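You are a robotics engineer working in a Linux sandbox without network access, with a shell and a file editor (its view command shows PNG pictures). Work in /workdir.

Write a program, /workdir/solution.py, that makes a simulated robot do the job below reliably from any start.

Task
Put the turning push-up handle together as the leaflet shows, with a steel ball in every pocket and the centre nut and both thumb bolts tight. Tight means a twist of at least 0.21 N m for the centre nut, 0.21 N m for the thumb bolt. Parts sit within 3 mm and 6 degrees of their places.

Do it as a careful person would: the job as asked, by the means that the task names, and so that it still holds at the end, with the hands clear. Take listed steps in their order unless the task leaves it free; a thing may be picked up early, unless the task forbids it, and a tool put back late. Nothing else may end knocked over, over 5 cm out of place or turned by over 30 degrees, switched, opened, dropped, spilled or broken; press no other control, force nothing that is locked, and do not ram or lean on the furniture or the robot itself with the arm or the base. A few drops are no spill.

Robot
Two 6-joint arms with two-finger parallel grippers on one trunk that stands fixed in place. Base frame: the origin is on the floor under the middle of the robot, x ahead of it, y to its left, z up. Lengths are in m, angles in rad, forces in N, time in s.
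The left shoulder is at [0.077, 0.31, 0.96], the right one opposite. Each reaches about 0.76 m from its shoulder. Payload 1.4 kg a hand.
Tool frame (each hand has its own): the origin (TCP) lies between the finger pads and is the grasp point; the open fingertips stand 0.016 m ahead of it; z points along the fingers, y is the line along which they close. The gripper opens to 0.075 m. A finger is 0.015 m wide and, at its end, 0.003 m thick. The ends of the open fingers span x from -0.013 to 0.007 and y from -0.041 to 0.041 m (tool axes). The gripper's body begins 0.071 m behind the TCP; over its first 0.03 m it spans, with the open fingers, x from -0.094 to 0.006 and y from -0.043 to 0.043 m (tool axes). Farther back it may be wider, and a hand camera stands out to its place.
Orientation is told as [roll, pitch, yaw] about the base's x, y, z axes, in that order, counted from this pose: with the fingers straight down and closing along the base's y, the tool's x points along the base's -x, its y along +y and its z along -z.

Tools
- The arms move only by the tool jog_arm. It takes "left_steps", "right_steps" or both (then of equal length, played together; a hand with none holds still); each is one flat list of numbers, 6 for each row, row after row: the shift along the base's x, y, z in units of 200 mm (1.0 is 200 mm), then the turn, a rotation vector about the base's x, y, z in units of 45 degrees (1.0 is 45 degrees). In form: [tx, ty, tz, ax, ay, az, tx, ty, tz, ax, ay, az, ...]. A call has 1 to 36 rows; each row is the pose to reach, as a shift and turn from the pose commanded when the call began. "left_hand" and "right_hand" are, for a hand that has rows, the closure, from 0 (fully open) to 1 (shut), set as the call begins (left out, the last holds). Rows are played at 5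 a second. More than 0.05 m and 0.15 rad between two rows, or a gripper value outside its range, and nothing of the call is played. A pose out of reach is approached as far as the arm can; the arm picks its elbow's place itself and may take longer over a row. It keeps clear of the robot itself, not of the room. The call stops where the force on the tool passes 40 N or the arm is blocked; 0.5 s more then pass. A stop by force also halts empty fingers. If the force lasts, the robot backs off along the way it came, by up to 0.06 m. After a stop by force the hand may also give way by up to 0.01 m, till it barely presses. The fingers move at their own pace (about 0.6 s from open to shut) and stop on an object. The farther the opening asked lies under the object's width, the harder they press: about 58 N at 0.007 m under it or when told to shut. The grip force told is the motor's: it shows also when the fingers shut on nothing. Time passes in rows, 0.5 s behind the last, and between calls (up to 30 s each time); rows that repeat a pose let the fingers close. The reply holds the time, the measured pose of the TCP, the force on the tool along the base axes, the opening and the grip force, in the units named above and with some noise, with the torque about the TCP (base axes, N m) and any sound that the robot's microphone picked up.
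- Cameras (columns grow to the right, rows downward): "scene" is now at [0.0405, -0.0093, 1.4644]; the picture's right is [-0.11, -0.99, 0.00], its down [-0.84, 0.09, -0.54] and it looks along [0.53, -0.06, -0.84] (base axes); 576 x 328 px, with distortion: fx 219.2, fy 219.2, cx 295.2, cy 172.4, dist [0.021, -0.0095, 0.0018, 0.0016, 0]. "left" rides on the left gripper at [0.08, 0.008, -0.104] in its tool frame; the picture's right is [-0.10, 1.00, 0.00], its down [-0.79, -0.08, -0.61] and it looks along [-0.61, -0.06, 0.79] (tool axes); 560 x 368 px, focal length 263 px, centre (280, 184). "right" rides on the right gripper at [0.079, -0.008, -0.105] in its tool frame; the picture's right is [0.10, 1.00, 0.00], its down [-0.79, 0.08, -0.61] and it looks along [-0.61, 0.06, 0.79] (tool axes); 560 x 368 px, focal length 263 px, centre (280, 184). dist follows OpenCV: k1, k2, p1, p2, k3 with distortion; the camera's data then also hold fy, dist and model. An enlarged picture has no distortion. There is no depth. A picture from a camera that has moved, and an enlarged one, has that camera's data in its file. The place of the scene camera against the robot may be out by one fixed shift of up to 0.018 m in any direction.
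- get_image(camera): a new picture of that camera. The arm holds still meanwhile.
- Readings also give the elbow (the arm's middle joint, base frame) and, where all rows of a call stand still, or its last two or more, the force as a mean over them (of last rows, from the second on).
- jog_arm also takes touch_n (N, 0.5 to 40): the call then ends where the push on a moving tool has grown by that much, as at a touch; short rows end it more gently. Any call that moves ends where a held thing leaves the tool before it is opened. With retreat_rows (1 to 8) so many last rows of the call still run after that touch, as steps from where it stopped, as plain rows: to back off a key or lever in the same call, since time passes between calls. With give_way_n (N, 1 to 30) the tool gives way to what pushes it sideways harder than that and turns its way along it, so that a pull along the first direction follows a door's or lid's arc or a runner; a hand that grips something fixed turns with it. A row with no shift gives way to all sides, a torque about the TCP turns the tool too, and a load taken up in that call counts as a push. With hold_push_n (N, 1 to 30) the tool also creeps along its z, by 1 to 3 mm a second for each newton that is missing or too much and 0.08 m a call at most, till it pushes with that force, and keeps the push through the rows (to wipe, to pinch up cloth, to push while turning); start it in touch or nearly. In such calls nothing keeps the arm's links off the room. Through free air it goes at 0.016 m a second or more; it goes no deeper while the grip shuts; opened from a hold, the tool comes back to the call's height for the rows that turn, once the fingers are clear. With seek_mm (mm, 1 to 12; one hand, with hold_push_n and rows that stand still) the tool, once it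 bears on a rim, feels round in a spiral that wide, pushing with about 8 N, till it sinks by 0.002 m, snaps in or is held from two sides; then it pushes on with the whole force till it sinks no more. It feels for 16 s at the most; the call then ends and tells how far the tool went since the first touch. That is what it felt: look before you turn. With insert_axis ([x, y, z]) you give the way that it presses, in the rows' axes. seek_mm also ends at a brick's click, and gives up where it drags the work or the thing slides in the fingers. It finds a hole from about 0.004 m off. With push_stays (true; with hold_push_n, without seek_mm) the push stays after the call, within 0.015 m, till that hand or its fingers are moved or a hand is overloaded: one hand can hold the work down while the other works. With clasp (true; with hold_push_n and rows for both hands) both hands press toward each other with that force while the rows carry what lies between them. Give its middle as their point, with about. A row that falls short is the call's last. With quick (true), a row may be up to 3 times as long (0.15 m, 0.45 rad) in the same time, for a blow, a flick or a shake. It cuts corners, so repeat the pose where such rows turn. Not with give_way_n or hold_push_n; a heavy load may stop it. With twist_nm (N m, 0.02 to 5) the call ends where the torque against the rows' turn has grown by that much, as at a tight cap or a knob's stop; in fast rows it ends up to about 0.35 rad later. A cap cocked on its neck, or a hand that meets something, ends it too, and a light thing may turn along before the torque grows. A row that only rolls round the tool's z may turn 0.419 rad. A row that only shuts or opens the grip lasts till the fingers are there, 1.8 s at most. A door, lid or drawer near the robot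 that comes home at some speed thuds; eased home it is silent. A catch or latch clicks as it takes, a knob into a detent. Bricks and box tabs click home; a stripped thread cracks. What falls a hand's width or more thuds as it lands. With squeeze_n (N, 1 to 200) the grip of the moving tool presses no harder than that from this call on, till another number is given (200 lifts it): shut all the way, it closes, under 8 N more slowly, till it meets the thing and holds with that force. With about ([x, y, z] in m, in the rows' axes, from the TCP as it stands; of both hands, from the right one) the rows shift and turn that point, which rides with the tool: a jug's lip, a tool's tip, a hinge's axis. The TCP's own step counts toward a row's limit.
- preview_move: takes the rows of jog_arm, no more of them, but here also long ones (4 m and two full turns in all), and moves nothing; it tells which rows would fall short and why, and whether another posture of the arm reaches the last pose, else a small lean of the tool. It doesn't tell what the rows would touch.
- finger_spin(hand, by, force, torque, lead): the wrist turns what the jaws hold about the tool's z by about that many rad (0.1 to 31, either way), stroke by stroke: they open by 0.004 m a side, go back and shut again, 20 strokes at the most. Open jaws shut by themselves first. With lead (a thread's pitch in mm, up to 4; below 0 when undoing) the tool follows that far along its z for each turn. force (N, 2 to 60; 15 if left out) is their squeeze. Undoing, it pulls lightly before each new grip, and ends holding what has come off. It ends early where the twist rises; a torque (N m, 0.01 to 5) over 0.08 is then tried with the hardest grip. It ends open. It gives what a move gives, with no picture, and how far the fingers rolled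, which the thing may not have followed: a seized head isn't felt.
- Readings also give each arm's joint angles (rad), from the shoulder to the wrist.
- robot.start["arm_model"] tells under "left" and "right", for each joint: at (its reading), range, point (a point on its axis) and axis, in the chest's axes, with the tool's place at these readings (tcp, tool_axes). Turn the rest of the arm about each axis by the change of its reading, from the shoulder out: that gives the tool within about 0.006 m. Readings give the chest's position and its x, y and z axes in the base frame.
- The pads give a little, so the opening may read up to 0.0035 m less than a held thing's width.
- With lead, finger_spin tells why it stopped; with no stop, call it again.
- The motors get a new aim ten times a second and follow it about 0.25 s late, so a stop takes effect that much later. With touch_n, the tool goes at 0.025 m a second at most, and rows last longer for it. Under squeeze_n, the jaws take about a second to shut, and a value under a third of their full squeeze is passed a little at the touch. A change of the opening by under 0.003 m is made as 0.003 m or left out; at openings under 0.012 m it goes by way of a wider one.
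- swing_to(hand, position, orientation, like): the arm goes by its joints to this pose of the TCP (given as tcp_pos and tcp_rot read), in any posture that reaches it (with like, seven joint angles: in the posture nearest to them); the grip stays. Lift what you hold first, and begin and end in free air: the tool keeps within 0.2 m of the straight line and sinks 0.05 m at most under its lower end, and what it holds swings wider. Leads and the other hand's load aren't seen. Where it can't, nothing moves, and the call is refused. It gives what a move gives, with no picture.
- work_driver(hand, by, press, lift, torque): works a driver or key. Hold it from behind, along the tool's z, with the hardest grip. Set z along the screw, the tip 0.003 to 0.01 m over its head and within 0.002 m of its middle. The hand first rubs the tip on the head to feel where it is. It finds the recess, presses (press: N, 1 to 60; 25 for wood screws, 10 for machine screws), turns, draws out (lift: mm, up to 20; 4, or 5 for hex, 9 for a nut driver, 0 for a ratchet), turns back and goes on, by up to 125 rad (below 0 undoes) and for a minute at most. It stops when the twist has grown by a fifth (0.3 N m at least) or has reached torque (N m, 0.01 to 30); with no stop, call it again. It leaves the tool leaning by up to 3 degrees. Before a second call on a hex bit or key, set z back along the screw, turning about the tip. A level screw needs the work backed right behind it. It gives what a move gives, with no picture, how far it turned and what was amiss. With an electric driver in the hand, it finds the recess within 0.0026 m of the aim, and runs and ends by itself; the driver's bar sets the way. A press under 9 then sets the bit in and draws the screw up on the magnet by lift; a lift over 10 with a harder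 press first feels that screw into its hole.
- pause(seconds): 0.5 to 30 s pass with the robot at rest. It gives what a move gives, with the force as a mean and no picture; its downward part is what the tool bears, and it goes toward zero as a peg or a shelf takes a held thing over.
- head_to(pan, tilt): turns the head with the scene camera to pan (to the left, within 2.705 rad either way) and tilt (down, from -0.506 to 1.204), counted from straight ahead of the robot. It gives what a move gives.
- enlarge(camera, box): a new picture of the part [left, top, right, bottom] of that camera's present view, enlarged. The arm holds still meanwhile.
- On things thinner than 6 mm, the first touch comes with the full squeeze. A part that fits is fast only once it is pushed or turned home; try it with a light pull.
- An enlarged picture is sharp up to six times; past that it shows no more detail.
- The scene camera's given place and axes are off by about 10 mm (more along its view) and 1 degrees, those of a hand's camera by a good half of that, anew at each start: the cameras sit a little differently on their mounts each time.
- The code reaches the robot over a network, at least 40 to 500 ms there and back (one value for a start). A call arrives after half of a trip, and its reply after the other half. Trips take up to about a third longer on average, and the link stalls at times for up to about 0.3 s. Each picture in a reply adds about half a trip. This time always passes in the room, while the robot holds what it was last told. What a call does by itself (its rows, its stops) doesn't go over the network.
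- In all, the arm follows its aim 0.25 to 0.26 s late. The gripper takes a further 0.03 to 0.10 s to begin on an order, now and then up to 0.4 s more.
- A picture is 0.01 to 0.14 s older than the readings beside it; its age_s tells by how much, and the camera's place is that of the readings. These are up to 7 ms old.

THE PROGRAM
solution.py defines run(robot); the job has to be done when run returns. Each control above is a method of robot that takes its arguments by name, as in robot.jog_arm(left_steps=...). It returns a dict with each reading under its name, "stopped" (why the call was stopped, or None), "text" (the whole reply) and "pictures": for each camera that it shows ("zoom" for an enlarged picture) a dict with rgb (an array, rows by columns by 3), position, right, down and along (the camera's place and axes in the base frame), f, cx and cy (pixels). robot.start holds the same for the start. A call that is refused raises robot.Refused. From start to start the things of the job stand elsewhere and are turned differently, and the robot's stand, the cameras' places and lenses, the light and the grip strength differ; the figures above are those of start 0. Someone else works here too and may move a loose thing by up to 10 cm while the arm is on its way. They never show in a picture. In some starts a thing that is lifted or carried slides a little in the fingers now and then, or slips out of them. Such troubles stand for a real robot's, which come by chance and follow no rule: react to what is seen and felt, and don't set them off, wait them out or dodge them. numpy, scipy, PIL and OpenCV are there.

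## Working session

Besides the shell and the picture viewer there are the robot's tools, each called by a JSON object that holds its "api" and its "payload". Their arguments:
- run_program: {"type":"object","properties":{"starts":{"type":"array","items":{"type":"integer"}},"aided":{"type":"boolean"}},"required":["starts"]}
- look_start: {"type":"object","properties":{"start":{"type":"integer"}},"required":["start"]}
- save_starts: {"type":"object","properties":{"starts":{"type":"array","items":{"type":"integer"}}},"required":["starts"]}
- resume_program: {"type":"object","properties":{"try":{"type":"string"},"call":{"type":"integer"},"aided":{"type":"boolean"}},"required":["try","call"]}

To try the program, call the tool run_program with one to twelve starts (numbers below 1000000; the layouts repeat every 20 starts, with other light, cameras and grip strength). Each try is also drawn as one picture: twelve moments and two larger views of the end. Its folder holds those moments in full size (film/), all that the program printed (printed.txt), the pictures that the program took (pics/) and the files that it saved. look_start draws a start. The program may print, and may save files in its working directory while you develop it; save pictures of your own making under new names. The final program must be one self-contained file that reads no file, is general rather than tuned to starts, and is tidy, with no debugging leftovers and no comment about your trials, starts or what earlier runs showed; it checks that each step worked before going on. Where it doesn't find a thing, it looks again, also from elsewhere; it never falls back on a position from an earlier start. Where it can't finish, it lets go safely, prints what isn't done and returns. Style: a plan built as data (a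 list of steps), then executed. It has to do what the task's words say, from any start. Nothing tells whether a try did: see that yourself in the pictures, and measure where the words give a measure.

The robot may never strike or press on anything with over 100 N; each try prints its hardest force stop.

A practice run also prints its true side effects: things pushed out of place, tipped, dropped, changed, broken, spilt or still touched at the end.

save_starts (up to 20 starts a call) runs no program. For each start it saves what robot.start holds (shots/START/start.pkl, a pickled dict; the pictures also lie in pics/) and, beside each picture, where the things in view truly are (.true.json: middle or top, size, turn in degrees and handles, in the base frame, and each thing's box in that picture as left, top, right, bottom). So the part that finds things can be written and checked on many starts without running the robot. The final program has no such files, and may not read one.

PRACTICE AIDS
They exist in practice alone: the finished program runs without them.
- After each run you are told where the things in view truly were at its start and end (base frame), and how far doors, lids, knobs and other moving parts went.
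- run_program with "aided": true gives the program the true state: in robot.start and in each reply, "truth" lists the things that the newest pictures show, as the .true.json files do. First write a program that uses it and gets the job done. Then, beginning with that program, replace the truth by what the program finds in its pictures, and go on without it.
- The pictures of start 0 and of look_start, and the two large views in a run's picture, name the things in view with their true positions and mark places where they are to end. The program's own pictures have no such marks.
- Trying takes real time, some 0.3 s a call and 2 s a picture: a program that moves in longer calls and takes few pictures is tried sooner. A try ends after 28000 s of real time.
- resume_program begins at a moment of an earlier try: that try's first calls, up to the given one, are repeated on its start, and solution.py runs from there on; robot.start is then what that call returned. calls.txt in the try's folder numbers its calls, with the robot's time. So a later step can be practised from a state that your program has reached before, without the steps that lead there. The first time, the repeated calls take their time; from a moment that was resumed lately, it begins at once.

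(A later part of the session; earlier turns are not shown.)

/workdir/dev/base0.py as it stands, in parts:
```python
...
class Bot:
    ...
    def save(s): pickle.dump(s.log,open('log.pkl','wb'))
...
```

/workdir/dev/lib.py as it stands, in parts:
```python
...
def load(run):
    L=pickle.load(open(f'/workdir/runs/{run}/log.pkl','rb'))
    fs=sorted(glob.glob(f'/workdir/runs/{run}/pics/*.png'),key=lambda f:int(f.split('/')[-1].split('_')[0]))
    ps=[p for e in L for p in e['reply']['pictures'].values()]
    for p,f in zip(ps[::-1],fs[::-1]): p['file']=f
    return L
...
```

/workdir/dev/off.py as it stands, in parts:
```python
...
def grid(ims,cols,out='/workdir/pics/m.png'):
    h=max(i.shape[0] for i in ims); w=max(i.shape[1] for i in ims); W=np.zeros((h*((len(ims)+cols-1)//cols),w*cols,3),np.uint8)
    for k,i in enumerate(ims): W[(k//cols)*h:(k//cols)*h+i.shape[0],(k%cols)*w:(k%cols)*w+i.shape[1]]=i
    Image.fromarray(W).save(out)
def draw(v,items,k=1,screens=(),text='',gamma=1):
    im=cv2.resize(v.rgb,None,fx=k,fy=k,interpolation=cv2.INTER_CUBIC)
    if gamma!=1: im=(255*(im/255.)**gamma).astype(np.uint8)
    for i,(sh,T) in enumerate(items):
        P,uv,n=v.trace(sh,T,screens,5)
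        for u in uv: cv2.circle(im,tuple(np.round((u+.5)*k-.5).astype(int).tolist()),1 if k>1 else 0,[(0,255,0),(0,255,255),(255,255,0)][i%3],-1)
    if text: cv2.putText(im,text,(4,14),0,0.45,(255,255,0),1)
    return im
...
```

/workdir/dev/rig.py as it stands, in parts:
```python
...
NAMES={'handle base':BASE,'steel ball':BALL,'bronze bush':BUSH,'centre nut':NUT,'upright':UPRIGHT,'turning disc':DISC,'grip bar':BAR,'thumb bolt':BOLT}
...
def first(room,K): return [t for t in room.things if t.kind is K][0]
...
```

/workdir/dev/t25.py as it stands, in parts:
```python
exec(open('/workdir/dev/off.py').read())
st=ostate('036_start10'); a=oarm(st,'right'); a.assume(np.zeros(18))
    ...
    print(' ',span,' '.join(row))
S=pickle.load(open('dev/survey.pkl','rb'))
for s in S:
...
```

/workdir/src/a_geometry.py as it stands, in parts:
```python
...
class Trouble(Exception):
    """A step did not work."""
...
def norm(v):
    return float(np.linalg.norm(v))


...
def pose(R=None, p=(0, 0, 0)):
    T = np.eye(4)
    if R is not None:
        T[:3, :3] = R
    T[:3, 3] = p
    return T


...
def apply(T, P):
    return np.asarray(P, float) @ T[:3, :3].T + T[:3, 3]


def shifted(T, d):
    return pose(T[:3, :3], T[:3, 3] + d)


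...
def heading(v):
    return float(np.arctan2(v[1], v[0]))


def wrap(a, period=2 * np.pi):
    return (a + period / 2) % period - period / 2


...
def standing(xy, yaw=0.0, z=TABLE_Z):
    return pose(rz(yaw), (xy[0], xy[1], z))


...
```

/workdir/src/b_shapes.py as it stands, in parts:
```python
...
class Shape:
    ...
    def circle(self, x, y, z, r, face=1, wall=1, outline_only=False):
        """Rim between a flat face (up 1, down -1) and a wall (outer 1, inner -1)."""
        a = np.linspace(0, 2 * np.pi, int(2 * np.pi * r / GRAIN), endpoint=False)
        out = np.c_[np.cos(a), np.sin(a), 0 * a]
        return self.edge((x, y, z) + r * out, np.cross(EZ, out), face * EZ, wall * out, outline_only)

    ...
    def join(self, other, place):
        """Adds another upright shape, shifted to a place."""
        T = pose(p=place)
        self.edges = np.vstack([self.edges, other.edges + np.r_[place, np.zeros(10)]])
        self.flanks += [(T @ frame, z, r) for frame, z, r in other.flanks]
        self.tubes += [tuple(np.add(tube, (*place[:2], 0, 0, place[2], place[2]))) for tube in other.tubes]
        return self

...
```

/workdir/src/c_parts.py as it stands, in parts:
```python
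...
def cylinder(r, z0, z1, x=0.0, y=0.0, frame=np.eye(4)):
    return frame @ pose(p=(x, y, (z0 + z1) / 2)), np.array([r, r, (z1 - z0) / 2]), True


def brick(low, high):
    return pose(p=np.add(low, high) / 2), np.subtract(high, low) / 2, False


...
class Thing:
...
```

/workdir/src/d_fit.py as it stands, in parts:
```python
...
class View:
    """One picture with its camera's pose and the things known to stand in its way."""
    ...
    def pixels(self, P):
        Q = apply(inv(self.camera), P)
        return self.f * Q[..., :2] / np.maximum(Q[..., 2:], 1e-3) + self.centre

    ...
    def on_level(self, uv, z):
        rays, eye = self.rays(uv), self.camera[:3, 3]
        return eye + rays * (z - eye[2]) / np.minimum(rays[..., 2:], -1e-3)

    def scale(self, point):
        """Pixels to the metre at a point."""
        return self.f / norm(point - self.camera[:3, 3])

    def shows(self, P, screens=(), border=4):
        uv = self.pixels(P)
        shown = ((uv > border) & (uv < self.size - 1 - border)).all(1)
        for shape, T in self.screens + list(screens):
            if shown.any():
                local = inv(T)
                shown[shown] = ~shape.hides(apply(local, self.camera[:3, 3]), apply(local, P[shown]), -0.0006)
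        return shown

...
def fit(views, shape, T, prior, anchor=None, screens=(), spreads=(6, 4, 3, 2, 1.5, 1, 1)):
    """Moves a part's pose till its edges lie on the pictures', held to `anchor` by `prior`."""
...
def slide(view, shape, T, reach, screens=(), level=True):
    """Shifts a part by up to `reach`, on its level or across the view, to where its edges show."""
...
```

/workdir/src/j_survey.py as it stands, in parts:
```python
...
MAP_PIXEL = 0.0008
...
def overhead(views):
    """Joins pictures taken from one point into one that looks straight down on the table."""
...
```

```bash
cd /workdir; python - <<'E'
p='src/d_fit.py'; s=open(p).read()
s=s.replace('''    def shows(self''','''    def crop(self, point, span):
        """The part of the picture within `span` of a point."""
        middle, half = self.pixels(point), span * self.scale(point)
        (x0, y0), (x1, y1) = np.clip([middle - half, middle + half], (0, 0), self.size - 12).astype(int)
        right, down, along, position = self.camera[:3].T
        return View(dict(rgb=self.rgb[y0:y1 + 12, x0:x1 + 12], f=self.f, cx=self.centre[0] + 0.5 - x0,
                         cy=self.centre[1] + 0.5 - y0, right=right, down=down, along=along, position=position),
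                    screens=self.screens)

    def shows(self''')
open(p,'w').write(s)
E
cat >> src/j_survey.py <<'E'


def hue_masks(view):
    """Where the picture has each of the colours that matter, judged against the table's."""
    tones = view.tones
    light, red, yellow = tones.mean(2), tones[..., 0] - tones[..., 1], tones[..., 1] - tones[..., 2]
    beige = (abs(yellow - 0.175) < 0.09) & (abs(red - 0.17) < 0.15) & (light > 4.2)
    if beige.sum() < 500:
        raise Trouble("no table in the picture")
    for _ in range(2):
        light, red, yellow = (channel - np.median(channel[beige]) for channel in (light, red, yellow))
        beige = (abs(yellow) < 0.06) & (abs(red) < 0.06) & (light > -0.7)
    neutral = (yellow < -0.07) & (red < 0.25) & view.rgb.any(2)
    smooth = cv2.GaussianBlur(light, (0, 0), 1.5)
    return dict(table=beige, red=red > 0.35, wood=(yellow > 0.08) & (yellow < 0.3) & (red < 0.35), bronze=yellow > 0.29,
                dark=(red < 0.1) & (neutral & (smooth < -0.2) | (smooth < -0.7)), steel=neutral & (smooth > -0.33),
                white=neutral & (red < -0.04) & (light > 0.1))


def disk(radius):
    return cv2.getStructuringElement(cv2.MORPH_ELLIPSE, (2 * int(radius / MAP_PIXEL) + 1,) * 2)


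def largest_patch(mask):
    """Convex outline of the largest patch in a mask."""
    outlines = cv2.findContours(mask.astype(np.uint8), cv2.RETR_EXTERNAL, cv2.CHAIN_APPROX_SIMPLE)[0]
    return cv2.convexHull(max(outlines, key=cv2.contourArea))[:, 0] if outlines else None


def silhouette(solids, project, size, grow=0.0):
    mask = np.zeros(size[::-1], np.uint8)
    for frame, half, is_round in solids:
        ring = [rz(a)[:2, 0] for a in np.arange(24) * np.pi / 12] if is_round else itertools.product((-1, 1), repeat=2)
        P = apply(frame, [(half + grow) * (x, y, z) for x, y in ring for z in (-1, 1)])
        cv2.fillConvexPoly(mask, cv2.convexHull(np.round(8 * project(P)).astype(np.int32)), 1, shift=3)
    return mask > 0


def rests(turn, height, span, step=10):
    """Poses on the table with one turn, at headings up to `span` degrees."""
    return [pose(rz(yaw * DEG) @ turn, (0, 0, TABLE_Z + height)) for yaw in range(0, span, step)]


UP, FALLEN = np.eye(3), ry(np.pi / 2)
SIGNS = {  # a kind's colour, and for each way it can rest, the solids of that colour and the poses
    BASE: ("dark", [(BASE.solids[:1], rests(UP, 0, 60, 6))]),
    DISC: ("red", [(DISC.solids[:1], rests(UP, 0, 180, 6))]),
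    BAR: ("dark", [(BAR.solids, sum((rests(rx(roll * DEG), 0.016, 180) for roll in range(0, 180, 30)), []))]),
    NUT: ("dark", [([cylinder(0.014, 0.006, 0.0166)], rests(UP, 0, 60, 15))]),
    BOLT: ("red", [(BOLT.solids[1:2], rests(ry(82.5 * DEG), 0.0028, 360, 6))]),
    BUSH: ("bronze", [(BUSH.solids, rests(UP, 0, 1)), (BUSH.solids, rests(FALLEN, 0.01, 180, 15))]),
    TRAY: ("wood", [(TRAY.solids[:1], rests(UP, 0, 180, 6))]),
    BLOCK: ("wood", [(BLOCK.solids, rests(UP, 0, 180, 6))]),
    REST: ("wood", [(REST.solids, rests(UP, 0, 180, 6))]),
    UPRIGHT: ("steel", [([cylinder(0.0105, 0.054, 0.058)], rests(UP, 0, 1)),
                        ([cylinder(0.007, 0, SPIGOT_TOP)], rests(FALLEN, 0.011, 360))]),
    BALL: ("steel", [([cylinder(0.007, -0.001, 0.001)], rests(UP, BALL_RADIUS, 1))]),
}
FIXTURES = (TRAY, BLOCK, REST)


def resting(thing, shift, height):
    """What is believed of a loose thing: it may turn about the vertical and roll, but hardly tip."""
    axis = thing.pose[:3, 0 if thing.kind is BAR else 2]
    tip = 0.04 if thing.kind is BOLT else 0.004
    spread = np.zeros((6, 6))
    spread[:3, :3] = np.diag([shift, shift, height]) ** 2
    spread[3:, 3:] = tip ** 2 * np.eye(3) + 0.1 ** 2 * np.outer(EZ, EZ) + 0.25 ** 2 * np.outer(axis, axis)
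    lever = np.eye(6)
    lever[:3, 3:] = np.cross(np.eye(3), thing.pose[:3, 3] - thing.middle).T
    return np.linalg.inv(lever @ spread @ lever.T)


def along_sight(T, point, eye, rise):
    """T raised along the line of sight to one of its points."""
    return shifted(T, (eye - point) * rise / (eye - point)[2])


class Finder:
    """Finds things in a picture from overhead: by colour and size first, then by their edges."""

    def __init__(self, view):
        self.view, self.masks, self.screens = view, hue_masks(view), []
        self.covered = np.zeros(view.size[::-1], bool)

    def keep_to(self, region):
        self.masks = {hue: mask & region for hue, mask in self.masks.items()}

    def explain(self, thing):
        """Takes what a known thing accounts for out of the masks."""
        view, kind = self.view, thing.kind
        shadow = silhouette(thing.solids(), view.pixels, view.size, 0.002)
        for hue in ("wood",) if kind in FIXTURES else ("dark",) if kind is BASE else self.masks:
            self.masks[hue] = self.masks[hue] & ~shadow
        if kind is BASE:
            self.masks["steel"] &= ~silhouette(thing.solids()[1:2], view.pixels, view.size, 0.002)
        self.covered |= shadow
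        self.screens.append((kind.shape, thing.pose))

    def spots(self, kind, patch, poses, count):
        """Where the kind's colour shows in the outline of the patch: for each spot the share and the poses."""
        mask = self.masks[SIGNS[kind][0]] + np.float32(0.6 * (kind in FIXTURES)) * self.covered
        mask = cv2.resize(mask.astype(np.float32), None, fx=0.5, fy=0.5, interpolation=cv2.INTER_AREA)
        half, shares, known = int((kind.radius + 0.008) / MAP_PIXEL / 2), [], {}
        for T in poses:
            solids, middle = [(T @ frame, *more) for frame, *more in patch], (T @ patch[0][0])[:3, 3]
            heading_matters = kind not in (BASE, DISC, NUT, BOLT)
            key = round(heading(T[:3, 0 if kind is BAR or kind in FIXTURES else 2]), 2) * heading_matters
            if key not in known:
                inner, near, far = (silhouette(solids, lambda P: half - (P - middle)[:, 1::-1] / MAP_PIXEL / 2,
                                               (2 * half + 1,) * 2, grow) for grow in (0, 0.003, 0.007))
                kernel = inner / inner.sum() - 0.7 * (far & ~near) / (far & ~near).sum()
                known[key] = cv2.filter2D(mask, -1, kernel.astype(np.float32), borderType=cv2.BORDER_CONSTANT)
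            shares.append(known[key])
        best = np.max(list(known.values()), 0)
        for _ in range(count):
            y, x = np.unravel_index(best.argmax(), best.shape)
            if best[y, x] < 0.22:
                break
            middles = [(T, (T @ patch[0][0])[:3, 3]) for T, share in zip(poses, shares) if share[y, x] > 0.85 * best[y, x]]
            yield float(best[y, x]), [shifted(T, self.view.on_level((2 * x + 0.5, 2 * y + 0.5), middle[2]) - middle)
                                      for T, middle in middles]
            cv2.circle(best, (int(x), int(y)), int(0.6 * half), 0, -1)

    def candidates(self, kind, count, rise=0.0, height=0.004):
        """Fits at the likeliest spots, the best first."""
        found, eye = [], self.view.camera[:3, 3]
        for patch, poses in SIGNS[kind][1]:
            for share, starts in self.spots(kind, patch, [shifted(T, rise * EZ) for T in poses], count):
                part = self.view.crop(Thing(kind, starts[0]).middle, 2 * kind.radius + 0.015)
                starts = sorted((slide(part, kind.shape, T, 0.003 + 0.07 * kind.radius, self.screens) for T in starts),
                                key=lambda start: -start[1])
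                best = max((fit([part], kind.shape, T, resting(Thing(kind, T), 0.003, height), screens=self.screens,
                                spreads=(3, 2, 1.5, 1, 1)) for T, _ in starts[:4]), key=lambda found: found.quality)
                thing = Thing(kind, best.pose)
                lack = Thing(kind, starts[0][0]).middle[2] - thing.middle[2]
                thing.pose = along_sight(thing.pose, thing.middle, eye, lack)
                found.append((share * best.quality, thing, -lack, share))
        return sorted(found, key=lambda entry: -entry[0])

    def find(self, kind, count, rise=0.0):
        things = []
        for score, thing, _, share in self.candidates(kind, 2 * count + 2, rise) if count else ():
            apart = all(norm(thing.middle - other.middle) > 0.014 for other in things)
            self.log.append((kind.name, round(score, 2), round(share, 2), apart and len(things) < count))
            if score > SURE and apart and len(things) < count:
                things.append(thing)
        for thing in things:
            self.explain(thing)
        return things


SURE = 0.15


class Table:
    """The table's outline, and the furniture round it, from the picture from overhead."""

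    def __init__(self, finder):
        view, masks = finder.view, finder.masks
        top = largest_patch(cv2.morphologyEx(masks["table"].astype(np.uint8), cv2.MORPH_OPEN, disk(0.008)))
        if top is None:
            raise Trouble("the table isn't in view")
        corners = view.on_level(cv2.boxPoints(cv2.minAreaRect(top)), TABLE_Z)
        self.pose = standing(corners.mean(0), wrap(heading(corners[1] - corners[0]), np.pi / 2))
        self.half = abs(apply(inv(self.pose), corners[0]))
        depth, width, _ = self.half
        self.furniture = [brick((depth, -2, 0), (depth + 1, 2, 2)),                 # wall
                          brick((-depth - 0.1, width + 0.04, 0), (1, 2, 0.23)),     # tool chest
                          brick((-0.05, -2, 0), (1, -width - 0.06, 0.09))]          # boxes on the side table
        self.leaflet = []
        sheet = largest_patch(cv2.morphologyEx(masks["white"].astype(np.uint8), cv2.MORPH_OPEN, disk(0.002)))
        white = cv2.morphologyEx(cv2.morphologyEx(masks["white"].astype(np.uint8), cv2.MORPH_CLOSE, disk(0.004)),
                                 cv2.MORPH_OPEN, disk(0.009))
        sheet = largest_patch(white)
        if sheet is not None and cv2.contourArea(sheet) * MAP_PIXEL ** 2 > 0.01:
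            P = apply(inv(self.pose), view.on_level(sheet, TABLE_Z))
            left, right = P[np.argmax(P @ (-1, 0.5, 0))], P[np.argmax(P @ (-1, -0.5, 0))]
            foot = pose(rz(heading(left - right) - np.pi / 2) @ ry(25 * DEG), (left + right) / 2)
            frame, half, _ = brick((-0.003, -norm(left - right) / 2 - 0.003, 0), (0.1, norm(left - right) / 2 + 0.003, 0.32))
            self.leaflet = [(foot @ frame, half, False)]

    def solids(self):
        return [(self.pose @ frame, *more) for frame, *more in self.furniture + self.leaflet]

    def region(self, view):
        """The part of a picture that shows the table top or something standing on it."""
        frame, half, _ = brick(-self.half - (0.01, 0.03, 0), self.half + (0.0, 0.035, 0.001))
        top = silhouette([(self.pose @ frame, half, False)], view.pixels, view.size)
        return top & ~silhouette([(self.pose @ frame @ pose(p=(0.002 - half[0], 0, 0)), half * (0.02, 1, 1), False)
                                  for frame, half, _ in self.leaflet], view.pixels, view.size)
E
cat > dev/t26.py <<'E'
exec(open('/workdir/dev/off.py').read())
M=pickle.load(open('dev/maps.pkl','rb')); S=pickle.load(open('dev/survey.pkl','rb')); ims=[]
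COUNT={BASE:1,DISC:1,BAR:1,NUT:1,BOLT:2,BUSH:1,TRAY:1,BLOCK:1,REST:1,UPRIGHT:2,BALL:6}
for s in map(int,sys.argv[1:]):
    t0=time.time(); v=View(M[s]); F=Finder(v); F.log=[]
    sc,b,dz,_=F.candidates(BASE,3,height=.03)[0]; v.camera=shifted(v.camera,-dz*EZ)
    tb=Table(F); reg=tb.region(v); F.keep_to(reg); th=[]
    for k,n in COUNT.items(): th+=F.find(k,n)
    tru=[(NAMES[n],np.array(c)) for n,c,y,t in S[s] if n in NAMES]; d0=th[0].middle-[c for k,c in tru if k is BASE][0]
    err=[(k.name,round(1000*min([norm((t.middle-d0-c)[:2]) for t in th if t.kind is k],default=1))) for k,c in tru]
    print(s,f'{time.time()-t0:.0f}s dz {dz*1000:.0f} table',(2*tb.half[:2]).round(2),'n',len(th),'err',[e for e in err if e[1]>7])
    print('    min ok',{k.name:min([x[1] for x in F.log if x[0]==k.name and x[3]],default=0) for k in COUNT},'\n    max no',[x[:3] for x in F.log if not x[3] and x[1]>.12])
    v.rgb=np.where(reg[...,None],v.rgb,v.rgb//2); im=draw(v,[(t.kind.shape,t.pose) for t in th]); ims.append(cv2.resize(im[80:900,130:1600],None,fx=.45,fy=.45,interpolation=cv2.INTER_AREA))
grid(ims[:4],2)
E
python dev/t26.py 0 3 6 8 1 2 4 5 7 9
```

```text
0 7s dz 8 table [0.5  0.95] n 18 err [('bush', 8), ('ball', 264), ('ball', 8), ('ball', 12), ('bolt', 9), ('upright', 8)]
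    min ok {'base': 0.66, 'disc': 0.76, 'bar': 0.57, 'nut': 0.65, 'bolt': 0.59, 'bush': 0.8, 'tray': 0.55, 'block': 0.21, 'rest': 0.24, 'upright': 0.66, 'ball': 0.51} 
    max no [('bar', 0.47, 0.83), ('bar', 0.36, 0.78), ('bar', 0.35, 0.89), ('nut', 0.33, 0.69), ('nut', 0.29, 0.65), ('nut', 0.26, 0.67), ('bolt', 0.38, 0.82), ('bolt', 0.32, 0.51), ('bolt', 0.13, 0.27), ('bush', 0.47, 0.71), ('bush', 0.35, 0.47), ('bush', 0.24, 0.38), ('tray', 0.14, 0.64), ('block', 0.2, 0.73), ('block', 0.17, 0.77), ('block', 0.14, 0.69), ('rest', 0.22, 0.69), ('rest', 0.19, 0.63), ('upright', 0.36, 0.72), ('upright', 0.33, 0.69), ('upright', 0.31, 0.84), ('upright', 0.28, 0.69), ('upright', 0.26, 0.66), ('upright', 0.23, 0.65), ('upright', 0.19, 0.75), ('upright', 0.18, 0.69), ('upright', 0.16, 0.66), ('ball', 0.47, 0.72), ('ball', 0.38, 0.82), ('ball', 0.31, 0.67), ('ball', 0.23, 0.68), ('ball', 0.23, 0.73), ('ball', 0.22, 0.68), ('ball', 0.21, 0.7), ('ball', 0.16, 0.79)]
3 7s dz -14 table [0.46 0.93] n 18 err [('ball', 222), ('ball', 159), ('ball', 133), ('ball', 125)]
    min ok {'base': 0.94, 'disc': 0.9, 'bar': 0.89, 'nut': 0.89, 'bolt': 0.51, 'bush': 0.8, 'tray': 0.75, 'block': 0.29, 'rest': 0.32, 'upright': 0.6, 'ball': 0.36} 
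    max no [('bar', 0.39, 0.71), ('bar', 0.39, 0.8), ('bar', 0.33, 0.69), ('nut', 0.37, 0.64), ('nut', 0.31, 0.61), ('nut', 0.18, 0.67), ('bolt', 0.41, 0.81), ('bolt', 0.25, 0.52), ('bush', 0.4, 0.79), ('bush', 0.14, 0.32), ('bush', 0.14, 0.33), ('bush', 0.13, 0.37), ('tray', 0.24, 0.49), ('tray', 0.2, 0.42), ('tray', 0.17, 0.54), ('block', 0.25, 0.82), ('block', 0.25, 0.8), ('block', 0.24, 0.77), ('rest', 0.26, 0.68), ('rest', 0.25, 0.7), ('rest', 0.23, 0.73), ('upright', 0.42, 0.73), ('upright', 0.41, 0.73), ('upright', 0.38, 0.76), ('upright', 0.36, 0.72), ('upright', 0.27, 0.7), ('upright', 0.25, 0.73), ('upright', 0.24, 0.7), ('upright', 0.18, 0.7), ('upright', 0.17, 0.69), ('upright', 0.15, 0.84), ('ball', 0.32, 0.68), ('ball', 0.32, 0.73), ('ball', 0.31, 0.76), ('ball', 0.29, 0.74), ('ball', 0.27, 0.66), ('ball', 0.27, 0.65), ('ball', 0.23, 0.75), ('ball', 0.2, 0.69)]
6 6s dz -1 table [0.49 0.93] n 18 err [('bar', 785), ('ball', 187), ('ball', 131), ('bolt', 12), ('disc', 8)]
    min ok {'base': 0.93, 'disc': 0.92, 'bar': 0.36, 'nut': 0.82, 'bolt': 0.67, 'bush': 0.65, 'tray': 0.78, 'block': 0.2, 'rest': 0.85, 'upright': 0.63, 'ball': 0.37} 
    max no [('bar', 0.35, 0.79), ('bar', 0.35, 0.87), ('bar', 0.33, 0.8), ('nut', 0.26, 0.6), ('nut', 0.24, 0.64), ('nut', 0.19, 0.61), ('bolt', 0.39, 0.84), ('bolt', 0.28, 0.54), ('bush', 0.36, 0.71), ('bush', 0.15, 0.32), ('bush', 0.15, 0.29), ('tray', 0.18, 0.46), ('tray', 0.14, 0.62), ('block', 0.2, 0.73), ('block', 0.19, 0.74), ('block', 0.17, 0.84), ('rest', 0.27, 0.64), ('rest', 0.24, 0.64), ('rest', 0.2, 0.61), ('upright', 0.45, 0.82), ('upright', 0.32, 0.72), ('upright', 0.32, 0.73), ('upright', 0.27, 0.71), ('upright', 0.23, 0.66), ('upright', 0.22, 0.66), ('upright', 0.21, 0.79), ('upright', 0.18, 0.71), ('upright',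 0.17, 0.69), ('upright', 0.17, 0.73), ('ball', 0.35, 0.85), ('ball', 0.34, 0.69), ('ball', 0.29, 0.68), ('ball', 0.29, 0.68), ('ball', 0.27, 0.69), ('ball', 0.22, 0.74), ('ball', 0.18, 0.7)]
8 7s dz 6 table [0.49 0.96] n 18 err [('nut', 14), ('bar', 850), ('ball', 17), ('bolt', 8), ('bolt', 9), ('upright', 13), ('upright', 13)]
    min ok {'base': 0.45, 'disc': 0.5, 'bar': 0.4, 'nut': 0.57, 'bolt': 0.54, 'bush': 0.82, 'tray': 0.49, 'block': 0.26, 'rest': 0.67, 'upright': 0.6, 'ball': 0.6} 
    max no [('bar', 0.37, 0.77), ('bar', 0.32, 0.81), ('bar', 0.31, 0.78), ('nut', 0.39, 0.71), ('nut', 0.37, 0.63), ('nut', 0.35, 0.64), ('bolt', 0.38, 0.81), ('bolt', 0.32, 0.54), ('bolt', 0.13, 0.32), ('bush', 0.49, 0.81), ('bush', 0.34, 0.5), ('bush', 0.15, 0.36), ('tray', 0.15, 0.56), ('tray', 0.14, 0.56), ('block', 0.24, 0.74), ('block', 0.21, 0.75), ('block', 0.2, 0.82), ('rest', 0.37, 0.7), ('rest', 0.27, 0.67), ('rest', 0.18, 0.69), ('upright', 0.55, 0.87), ('upright', 0.41, 0.77), ('upright', 0.36, 0.83), ('upright', 0.33, 0.71), ('upright', 0.31, 0.74), ('upright', 0.28, 0.66), ('upright', 0.26, 0.66), ('upright', 0.19, 0.78), ('upright', 0.16, 0.66), ('upright', 0.16, 0.72), ('ball', 0.47, 0.7), ('ball', 0.45, 0.83), ('ball', 0.3, 0.71), ('ball', 0.3, 0.83), ('ball', 0.3, 0.7), ('ball', 0.21, 0.72), ('ball', 0.18, 0.72), ('ball', 0.13, 0.72)]
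1 6s dz -2 table [0.48 0.94] n 18 err [('bar', 730), ('ball', 213), ('ball', 164), ('ball', 126), ('disc', 11)]
    min ok {'base': 0.92, 'disc': 0.55, 'bar': 0.3, 'nut': 0.9, 'bolt': 0.79, 'bush': 0.78, 'tray': 0.76, 'block': 0.33, 'rest': 0.32, 'upright': 0.66, 'ball': 0.36} 
    max no [('bar', 0.28, 0.79), ('bar', 0.28, 0.7), ('bar', 0.23, 0.68), ('nut', 0.36, 0.63), ('nut', 0.22, 0.65), ('bolt', 0.42, 0.82), ('bolt', 0.24, 0.45), ('bush', 0.46, 0.78), ('bush', 0.41, 0.69), ('bush', 0.2, 0.4), ('bush', 0.17, 0.41), ('tray', 0.23, 0.48), ('tray', 0.14, 0.58), ('block', 0.32, 0.92), ('block', 0.21, 0.83), ('block', 0.21, 0.81), ('rest', 0.27, 0.69), ('rest', 0.25, 0.77), ('rest', 0.22, 0.75), ('upright', 0.38, 0.68), ('upright', 0.35, 0.84), ('upright', 0.32, 0.71), ('upright', 0.22, 0.73), ('upright', 0.17, 0.73), ('upright', 0.17, 0.69), ('upright', 0.16, 0.68), ('upright', 0.14, 0.65), ('ball', 0.24, 0.76), ('ball', 0.24, 0.83), ('ball', 0.22, 0.73)]
2 6s dz -3 table [0.48 0.93] n 18 err [('ball', 72)]
    min ok {'base': 0.94, 'disc': 0.93, 'bar': 0.63, 'nut': 0.85, 'bolt': 0.53, 'bush': 0.79, 'tray': 0.8, 'block': 0.29, 'rest': 0.69, 'upright': 0.59, 'ball': 0.41} 
    max no [('bar', 0.42, 0.78), ('bar', 0.35, 0.82), ('bar', 0.32, 0.76), ('nut', 0.26, 0.61), ('nut', 0.19, 0.6), ('nut', 0.13, 0.61), ('bolt', 0.39, 0.82), ('bolt', 0.21, 0.46), ('bush', 0.44, 0.66), ('bush', 0.34, 0.56), ('bush', 0.24, 0.49), ('tray', 0.17, 0.58), ('tray', 0.15, 0.6), ('block', 0.23, 0.83), ('block', 0.23, 0.79), ('block', 0.21, 0.81), ('rest', 0.36, 0.73), ('rest', 0.26, 0.74), ('rest', 0.25, 0.72), ('upright', 0.39, 0.83), ('upright', 0.3, 0.7), ('upright', 0.27, 0.63), ('upright', 0.24, 0.63), ('upright', 0.23, 0.67), ('upright', 0.19, 0.63), ('upright', 0.18, 0.73), ('upright',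 0.16, 0.65), ('upright', 0.13, 0.66), ('ball', 0.4, 0.7), ('ball', 0.32, 0.83), ('ball', 0.31, 0.7), ('ball', 0.25, 0.67), ('ball', 0.22, 0.67), ('ball', 0.22, 0.63), ('ball', 0.17, 0.71)]
4 7s dz 9 table [0.5  0.95] n 18 err [('bar', 585), ('ball', 170), ('ball', 8), ('bolt', 8), ('upright', 9)]
    min ok {'base': 0.5, 'disc': 0.68, 'bar': 0.41, 'nut': 0.68, 'bolt': 0.65, 'bush': 0.57, 'tray': 0.54, 'block': 0.31, 'rest': 0.62, 'upright': 0.55, 'ball': 0.44} 
    max no [('bar', 0.38, 0.76), ('bar', 0.37, 0.76), ('bar', 0.32, 0.75), ('nut', 0.4, 0.69), ('nut', 0.31, 0.72), ('nut', 0.25, 0.62), ('bolt', 0.42, 0.83), ('bolt', 0.29, 0.52), ('bush', 0.33, 0.59), ('bush', 0.18, 0.3), ('tray', 0.14, 0.57), ('block', 0.25, 0.85), ('block', 0.23, 0.83), ('block', 0.23, 0.82), ('rest', 0.26, 0.78), ('rest', 0.25, 0.74), ('rest', 0.24, 0.72), ('upright', 0.43, 0.83), ('upright', 0.38, 0.74), ('upright', 0.33, 0.71), ('upright', 0.26, 0.68), ('upright', 0.24, 0.66), ('upright', 0.21, 0.73), ('upright', 0.17, 0.73), ('upright', 0.16, 0.76), ('upright', 0.15, 0.84), ('ball', 0.42, 0.81), ('ball', 0.32, 0.7), ('ball', 0.32, 0.69), ('ball', 0.29, 0.69), ('ball', 0.28, 0.69), ('ball', 0.25, 0.73), ('ball', 0.2, 0.85), ('ball', 0.18, 0.71)]
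5 6s dz -4 table [0.46 0.91] n 18 err [('ball', 57), ('bolt', 102)]
    min ok {'base': 0.94, 'disc': 0.91, 'bar': 0.73, 'nut': 0.84, 'bolt': 0.41, 'bush': 0.61, 'tray': 0.78, 'block': 0.44, 'rest': 0.27, 'upright': 0.62, 'ball': 0.43} 
    max no [('bar', 0.42, 0.74), ('bar', 0.39, 0.77), ('bar', 0.37, 0.81), ('nut', 0.3, 0.61), ('nut', 0.22, 0.61), ('nut', 0.16, 0.62), ('bolt', 0.32, 0.45), ('bolt', 0.23, 0.49), ('bush', 0.25, 0.53), ('bush', 0.19, 0.34), ('tray', 0.23, 0.49), ('tray', 0.22, 0.43), ('block', 0.29, 0.75), ('block', 0.21, 0.71), ('block', 0.19, 0.7), ('rest', 0.26, 0.64), ('rest', 0.22, 0.62), ('rest', 0.21, 0.65), ('upright', 0.45, 0.84), ('upright', 0.43, 0.81), ('upright', 0.38, 0.77), ('upright', 0.36, 0.67), ('upright', 0.32, 0.72), ('upright', 0.28, 0.76), ('upright', 0.24, 0.66), ('upright', 0.18, 0.73), ('upright', 0.16, 0.66), ('upright', 0.15, 0.65), ('ball', 0.34, 0.8), ('ball', 0.33, 0.72), ('ball', 0.33, 0.69), ('ball', 0.3, 0.7), ('ball', 0.27, 0.84), ('ball', 0.25, 0.89), ('ball', 0.19, 0.72), ('ball', 0.17, 0.71)]
7 6s dz 5 table [0.47 0.93] n 18 err [('ball', 270), ('ball', 99)]
    min ok {'base': 0.93, 'disc': 0.93, 'bar': 0.79, 'nut': 0.77, 'bolt': 0.56, 'bush': 0.62, 'tray': 0.75, 'block': 0.63, 'rest': 0.77, 'upright': 0.57, 'ball': 0.39} 
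    max no [('bar', 0.41, 0.78), ('bar', 0.4, 0.82), ('bar', 0.36, 0.83), ('nut', 0.28, 0.58), ('nut', 0.28, 0.61), ('nut', 0.16, 0.62), ('bolt', 0.43, 0.82), ('bolt', 0.29, 0.52), ('bush', 0.29, 0.59), ('tray', 0.17, 0.53), ('tray', 0.16, 0.49), ('block', 0.28, 0.85), ('block', 0.27, 0.72), ('block', 0.16, 0.69), ('rest', 0.25, 0.66), ('rest', 0.19, 0.64), ('rest', 0.14, 0.64), ('upright', 0.46, 0.84), ('upright', 0.45, 0.72), ('upright', 0.36, 0.75), ('upright', 0.33, 0.74), ('upright', 0.26, 0.68), ('upright', 0.25, 0.72), ('upright', 0.2, 0.75), ('upright', 0.19, 0.86), ('upright', 0.17, 0.71), ('upright', 0.16, 0.76), ('ball', 0.38, 0.71), ('ball', 0.29, 0.72), ('ball', 0.29, 0.75), ('ball', 0.26, 0.86), ('ball', 0.26, 0.7), ('ball', 0.18, 0.71)]
9 6s dz -13 table [0.48 0.93] n 18 err [('bar', 717)]
    min ok {'base': 0.92, 'disc': 0.92, 'bar': 0.42, 'nut': 0.86, 'bolt': 0.64, 'bush': 0.77, 'tray': 0.85, 'block': 0.3, 'rest': 0.22, 'upright': 0.59, 'ball': 0.38} 
    max no [('bar', 0.4, 0.81), ('bar', 0.37, 0.8), ('bar', 0.33, 0.83), ('nut', 0.3, 0.63), ('nut', 0.28, 0.62), ('nut', 0.18, 0.61), ('bolt', 0.39, 0.81), ('bolt', 0.23, 0.43), ('bush', 0.5, 0.79), ('bush', 0.31, 0.5), ('bush', 0.15, 0.26), ('bush', 0.14, 0.34), ('tray', 0.23, 0.47), ('tray', 0.16, 0.65), ('block', 0.21, 0.72), ('block', 0.21, 0.73), ('block', 0.18, 0.75), ('rest', 0.2, 0.67), ('rest', 0.19, 0.67), ('rest', 0.14, 0.69), ('upright', 0.37, 0.72), ('upright', 0.36, 0.77), ('upright', 0.36, 0.84), ('upright', 0.34, 0.69), ('upright', 0.3, 0.71), ('upright', 0.29, 0.72), ('upright', 0.17, 0.7), ('upright', 0.17, 0.73), ('upright', 0.17, 0.71), ('upright', 0.13, 0.76), ('ball', 0.28, 0.71), ('ball', 0.23, 0.9), ('ball', 0.22, 0.73), ('ball', 0.17, 0.7)]
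```

View /workdir/pics/m.png

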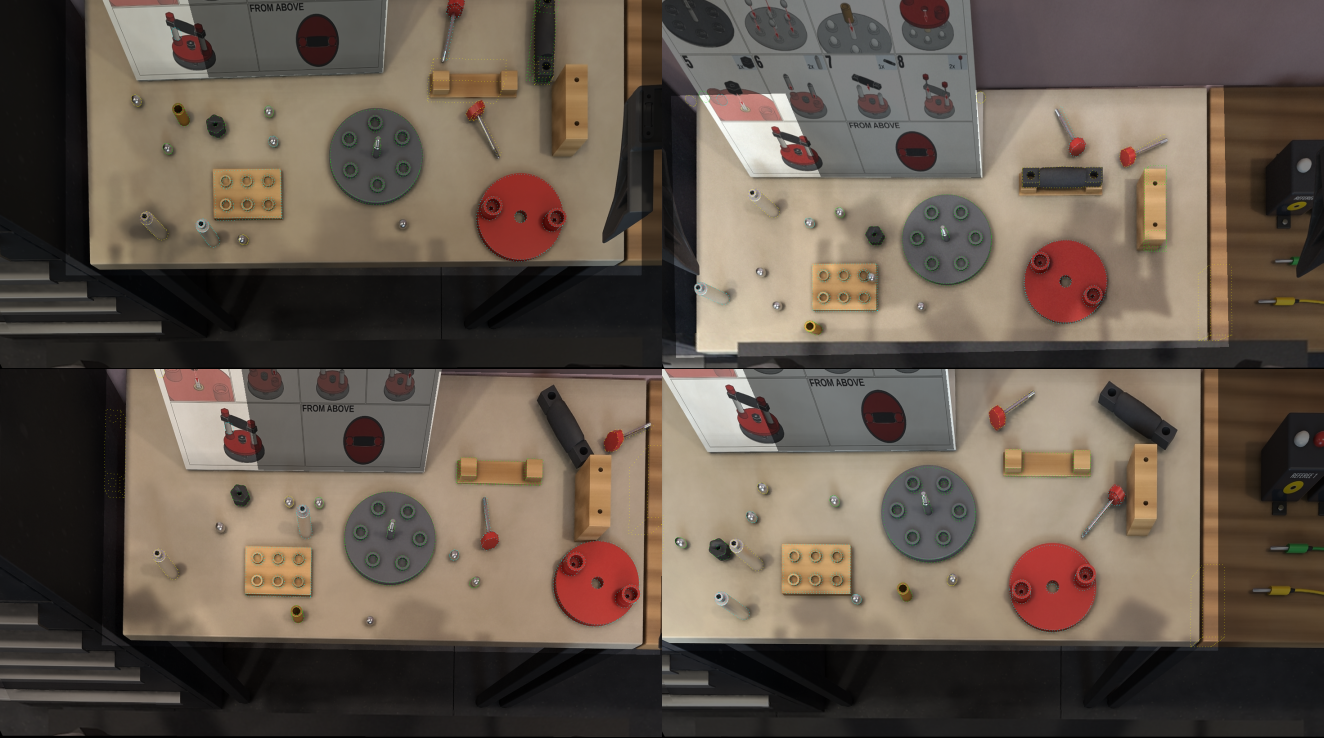

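```bash
cd /workdir; python - <<'E'
p='src/j_survey.py'; s=open(p).read()
s=s.replace('''        self.covered = np.zeros(view.size[::-1], bool)

    def keep_to(self, region):
        self.masks = {hue: mask & region for hue, mask in self.masks.items()}
''','''        self.covered, self.region = np.zeros(view.size[::-1], bool), np.ones(view.size[::-1], bool)
''')
s=s.replace("best = np.max(list(known.values()), 0)\n","best = np.max(list(known.values()), 0) * self.region[:2 * len(mask):2, :2 * mask.shape[1]:2]\n")
s=s.replace('''        sheet = largest_patch(cv2.morphologyEx(masks["white"].astype(np.uint8), cv2.MORPH_OPEN, disk(0.002)))
''','')
s=s.replace("white=neutral & (red < -0.04) & (light > 0.1))","white=neutral & (red < -0.035) & (light > 0.0))")
s=s.replace("brick(-self.half - (0.01, 0.03, 0), self.half + (0.0, 0.035, 0.001))","brick(-self.half - (0, 0.012, 0), self.half + (0, 0.03, 0.001))")
open(p,'w').write(s)
p='dev/t26.py'; s=open(p).read()
s=s.replace("F.keep_to(reg)","F.region=reg").replace("F.candidates(BASE,3,height=.03)[0]","max((F.candidates(BASE,2,r,.02)[0] for r in (-.025,0,.025)),key=lambda c:c[0]); dz+=b.pose[2,3]-TABLE_Z")
s=s.replace("""print('    min ok',{k.name:min([x[1] for x in F.log if x[0]==k.name and x[3]],default=0) for k in COUNT},'\\n    max no',[x[:3] for x in F.log if not x[3] and x[1]>.12])""",
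"""print('    ',' '.join(f"{k.name} {min([x[1] for x in F.log if x[0]==k.name and x[3]],default=0)}/{max([x[1] for x in F.log if x[0]==k.name and not x[3]],default=0)}" for k in COUNT))""")
s=s.replace("; ims.append(cv2.resize(im[80:900,130:1600],None,fx=.45,fy=.45,interpolation=cv2.INTER_AREA))","""
    for k in (BLOCK,REST):
        b=[t for t in th if t.kind is k][0]; c=v.crop(b.middle,.08); ims.append(draw(c,[(k.shape,b.pose)],2)[:400,:400])
    if s==0: Image.fromarray((F.masks['white']*255).astype(np.uint8)).resize((600,317)).save('pics/w.png')""").replace("grid(ims[:4],2)","grid(ims[:6],3)")
open(p,'w').write(s)
E
python dev/t26.py 0 3 6 8 1 2 4 5 7 9
```

```text
0 7s dz 24 table [0.49 0.92] n 18 err []
     base 0.67/0.11 disc 0.78/0.11 bar 0.57/0.32 nut 0.75/0.28 bolt 0.6/0.34 bush 0.82/0.4 tray 0.64/0.15 block 0.4/0.26 rest 0.79/0.23 upright 0.67/0.38 ball 0.48/0.46
3 6s dz -14 table [0.46 0.93] n 18 err [('ball', 97)]
     base 0.94/0.12 disc 0.9/0.1 bar 0.89/0.38 nut 0.89/0.33 bolt 0.51/0.4 bush 0.8/0.4 tray 0.75/0.24 block 0.45/0.2 rest 0.36/0.23 upright 0.6/0.38 ball 0.38/0.32
6 6s dz -1 table [0.49 0.93] n 18 err [('ball', 187), ('ball', 8), ('bolt', 12), ('disc', 8)]
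     base 0.93/0.11 disc 0.92/0.11 bar 0.64/0.34 nut 0.82/0.28 bolt 0.65/0.36 bush 0.65/0.37 tray 0.78/0.13 block 0.22/0.19 rest 0.85/0.21 upright 0.63/0.39 ball 0.42/0.4
8 6s dz 29 table [0.48 0.93] n 18 err [('bar', 811)]
     base 0.65/0.09 disc 0.72/0.11 bar 0.32/0.31 nut 0.72/0.38 bolt 0.56/0.34 bush 0.82/0.41 tray 0.57/0.14 block 0.48/0.39 rest 0.78/0.21 upright 0.56/0.44 ball 0.42/0.41
1 6s dz -2 table [0.48 0.94] n 18 err [('ball', 213), ('ball', 164), ('ball', 126), ('disc', 11)]
     base 0.92/0.08 disc 0.57/0.09 bar 0.41/0.32 nut 0.9/0.22 bolt 0.79/0.35 bush 0.78/0.47 tray 0.76/0.23 block 0.62/0.33 rest 0.73/0.24 upright 0.66/0.37 ball 0.33/0.32
2 6s dz -3 table [0.48 0.93] n 18 err [('ball', 72)]
     base 0.94/0.09 disc 0.93/0.1 bar 0.64/0.34 nut 0.85/0.23 bolt 0.53/0.34 bush 0.79/0.46 tray 0.8/0.17 block 0.44/0.32 rest 0.69/0.24 upright 0.59/0.39 ball 0.41/0.4
4 6s dz 28 table [0.48 0.93] n 18 err [('bar', 13)]
     base 0.66/0.1 disc 0.73/0.1 bar 0.42/0.39 nut 0.79/0.32 bolt 0.6/0.37 bush 0.54/0.3 tray 0.6/0.12 block 0.37/0.24 rest 0.71/0.26 upright 0.57/0.38 ball 0.51/0.33
5 6s dz -19 table [0.47 0.93] n 18 err [('ball', 54), ('bolt', 106)]
     base 0.95/0.08 disc 0.91/0.09 bar 0.72/0.37 nut 0.84/0.22 bolt 0.38/0.35 bush 0.61/0.27 tray 0.78/0.23 block 0.42/0.31 rest 0.36/0.27 upright 0.61/0.43 ball 0.43/0.36
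7 6s dz 5 table [0.47 0.93] n 18 err [('ball', 99)]
     base 0.93/0.07 disc 0.93/0.1 bar 0.79/0.31 nut 0.77/0.29 bolt 0.58/0.33 bush 0.62/0.28 tray 0.75/0.17 block 0.63/0.28 rest 0.77/0.18 upright 0.57/0.36 ball 0.4/0.37
9 6s dz -16 table [0.48 0.93] n 18 err []
     base 0.92/0.09 disc 0.91/0.11 bar 0.71/0.31 nut 0.88/0.25 bolt 0.63/0.33 bush 0.77/0.52 tray 0.86/0.23 block 0.23/0.22 rest 0.42/0.21 upright 0.6/0.39 ball 0.33/0.23
```

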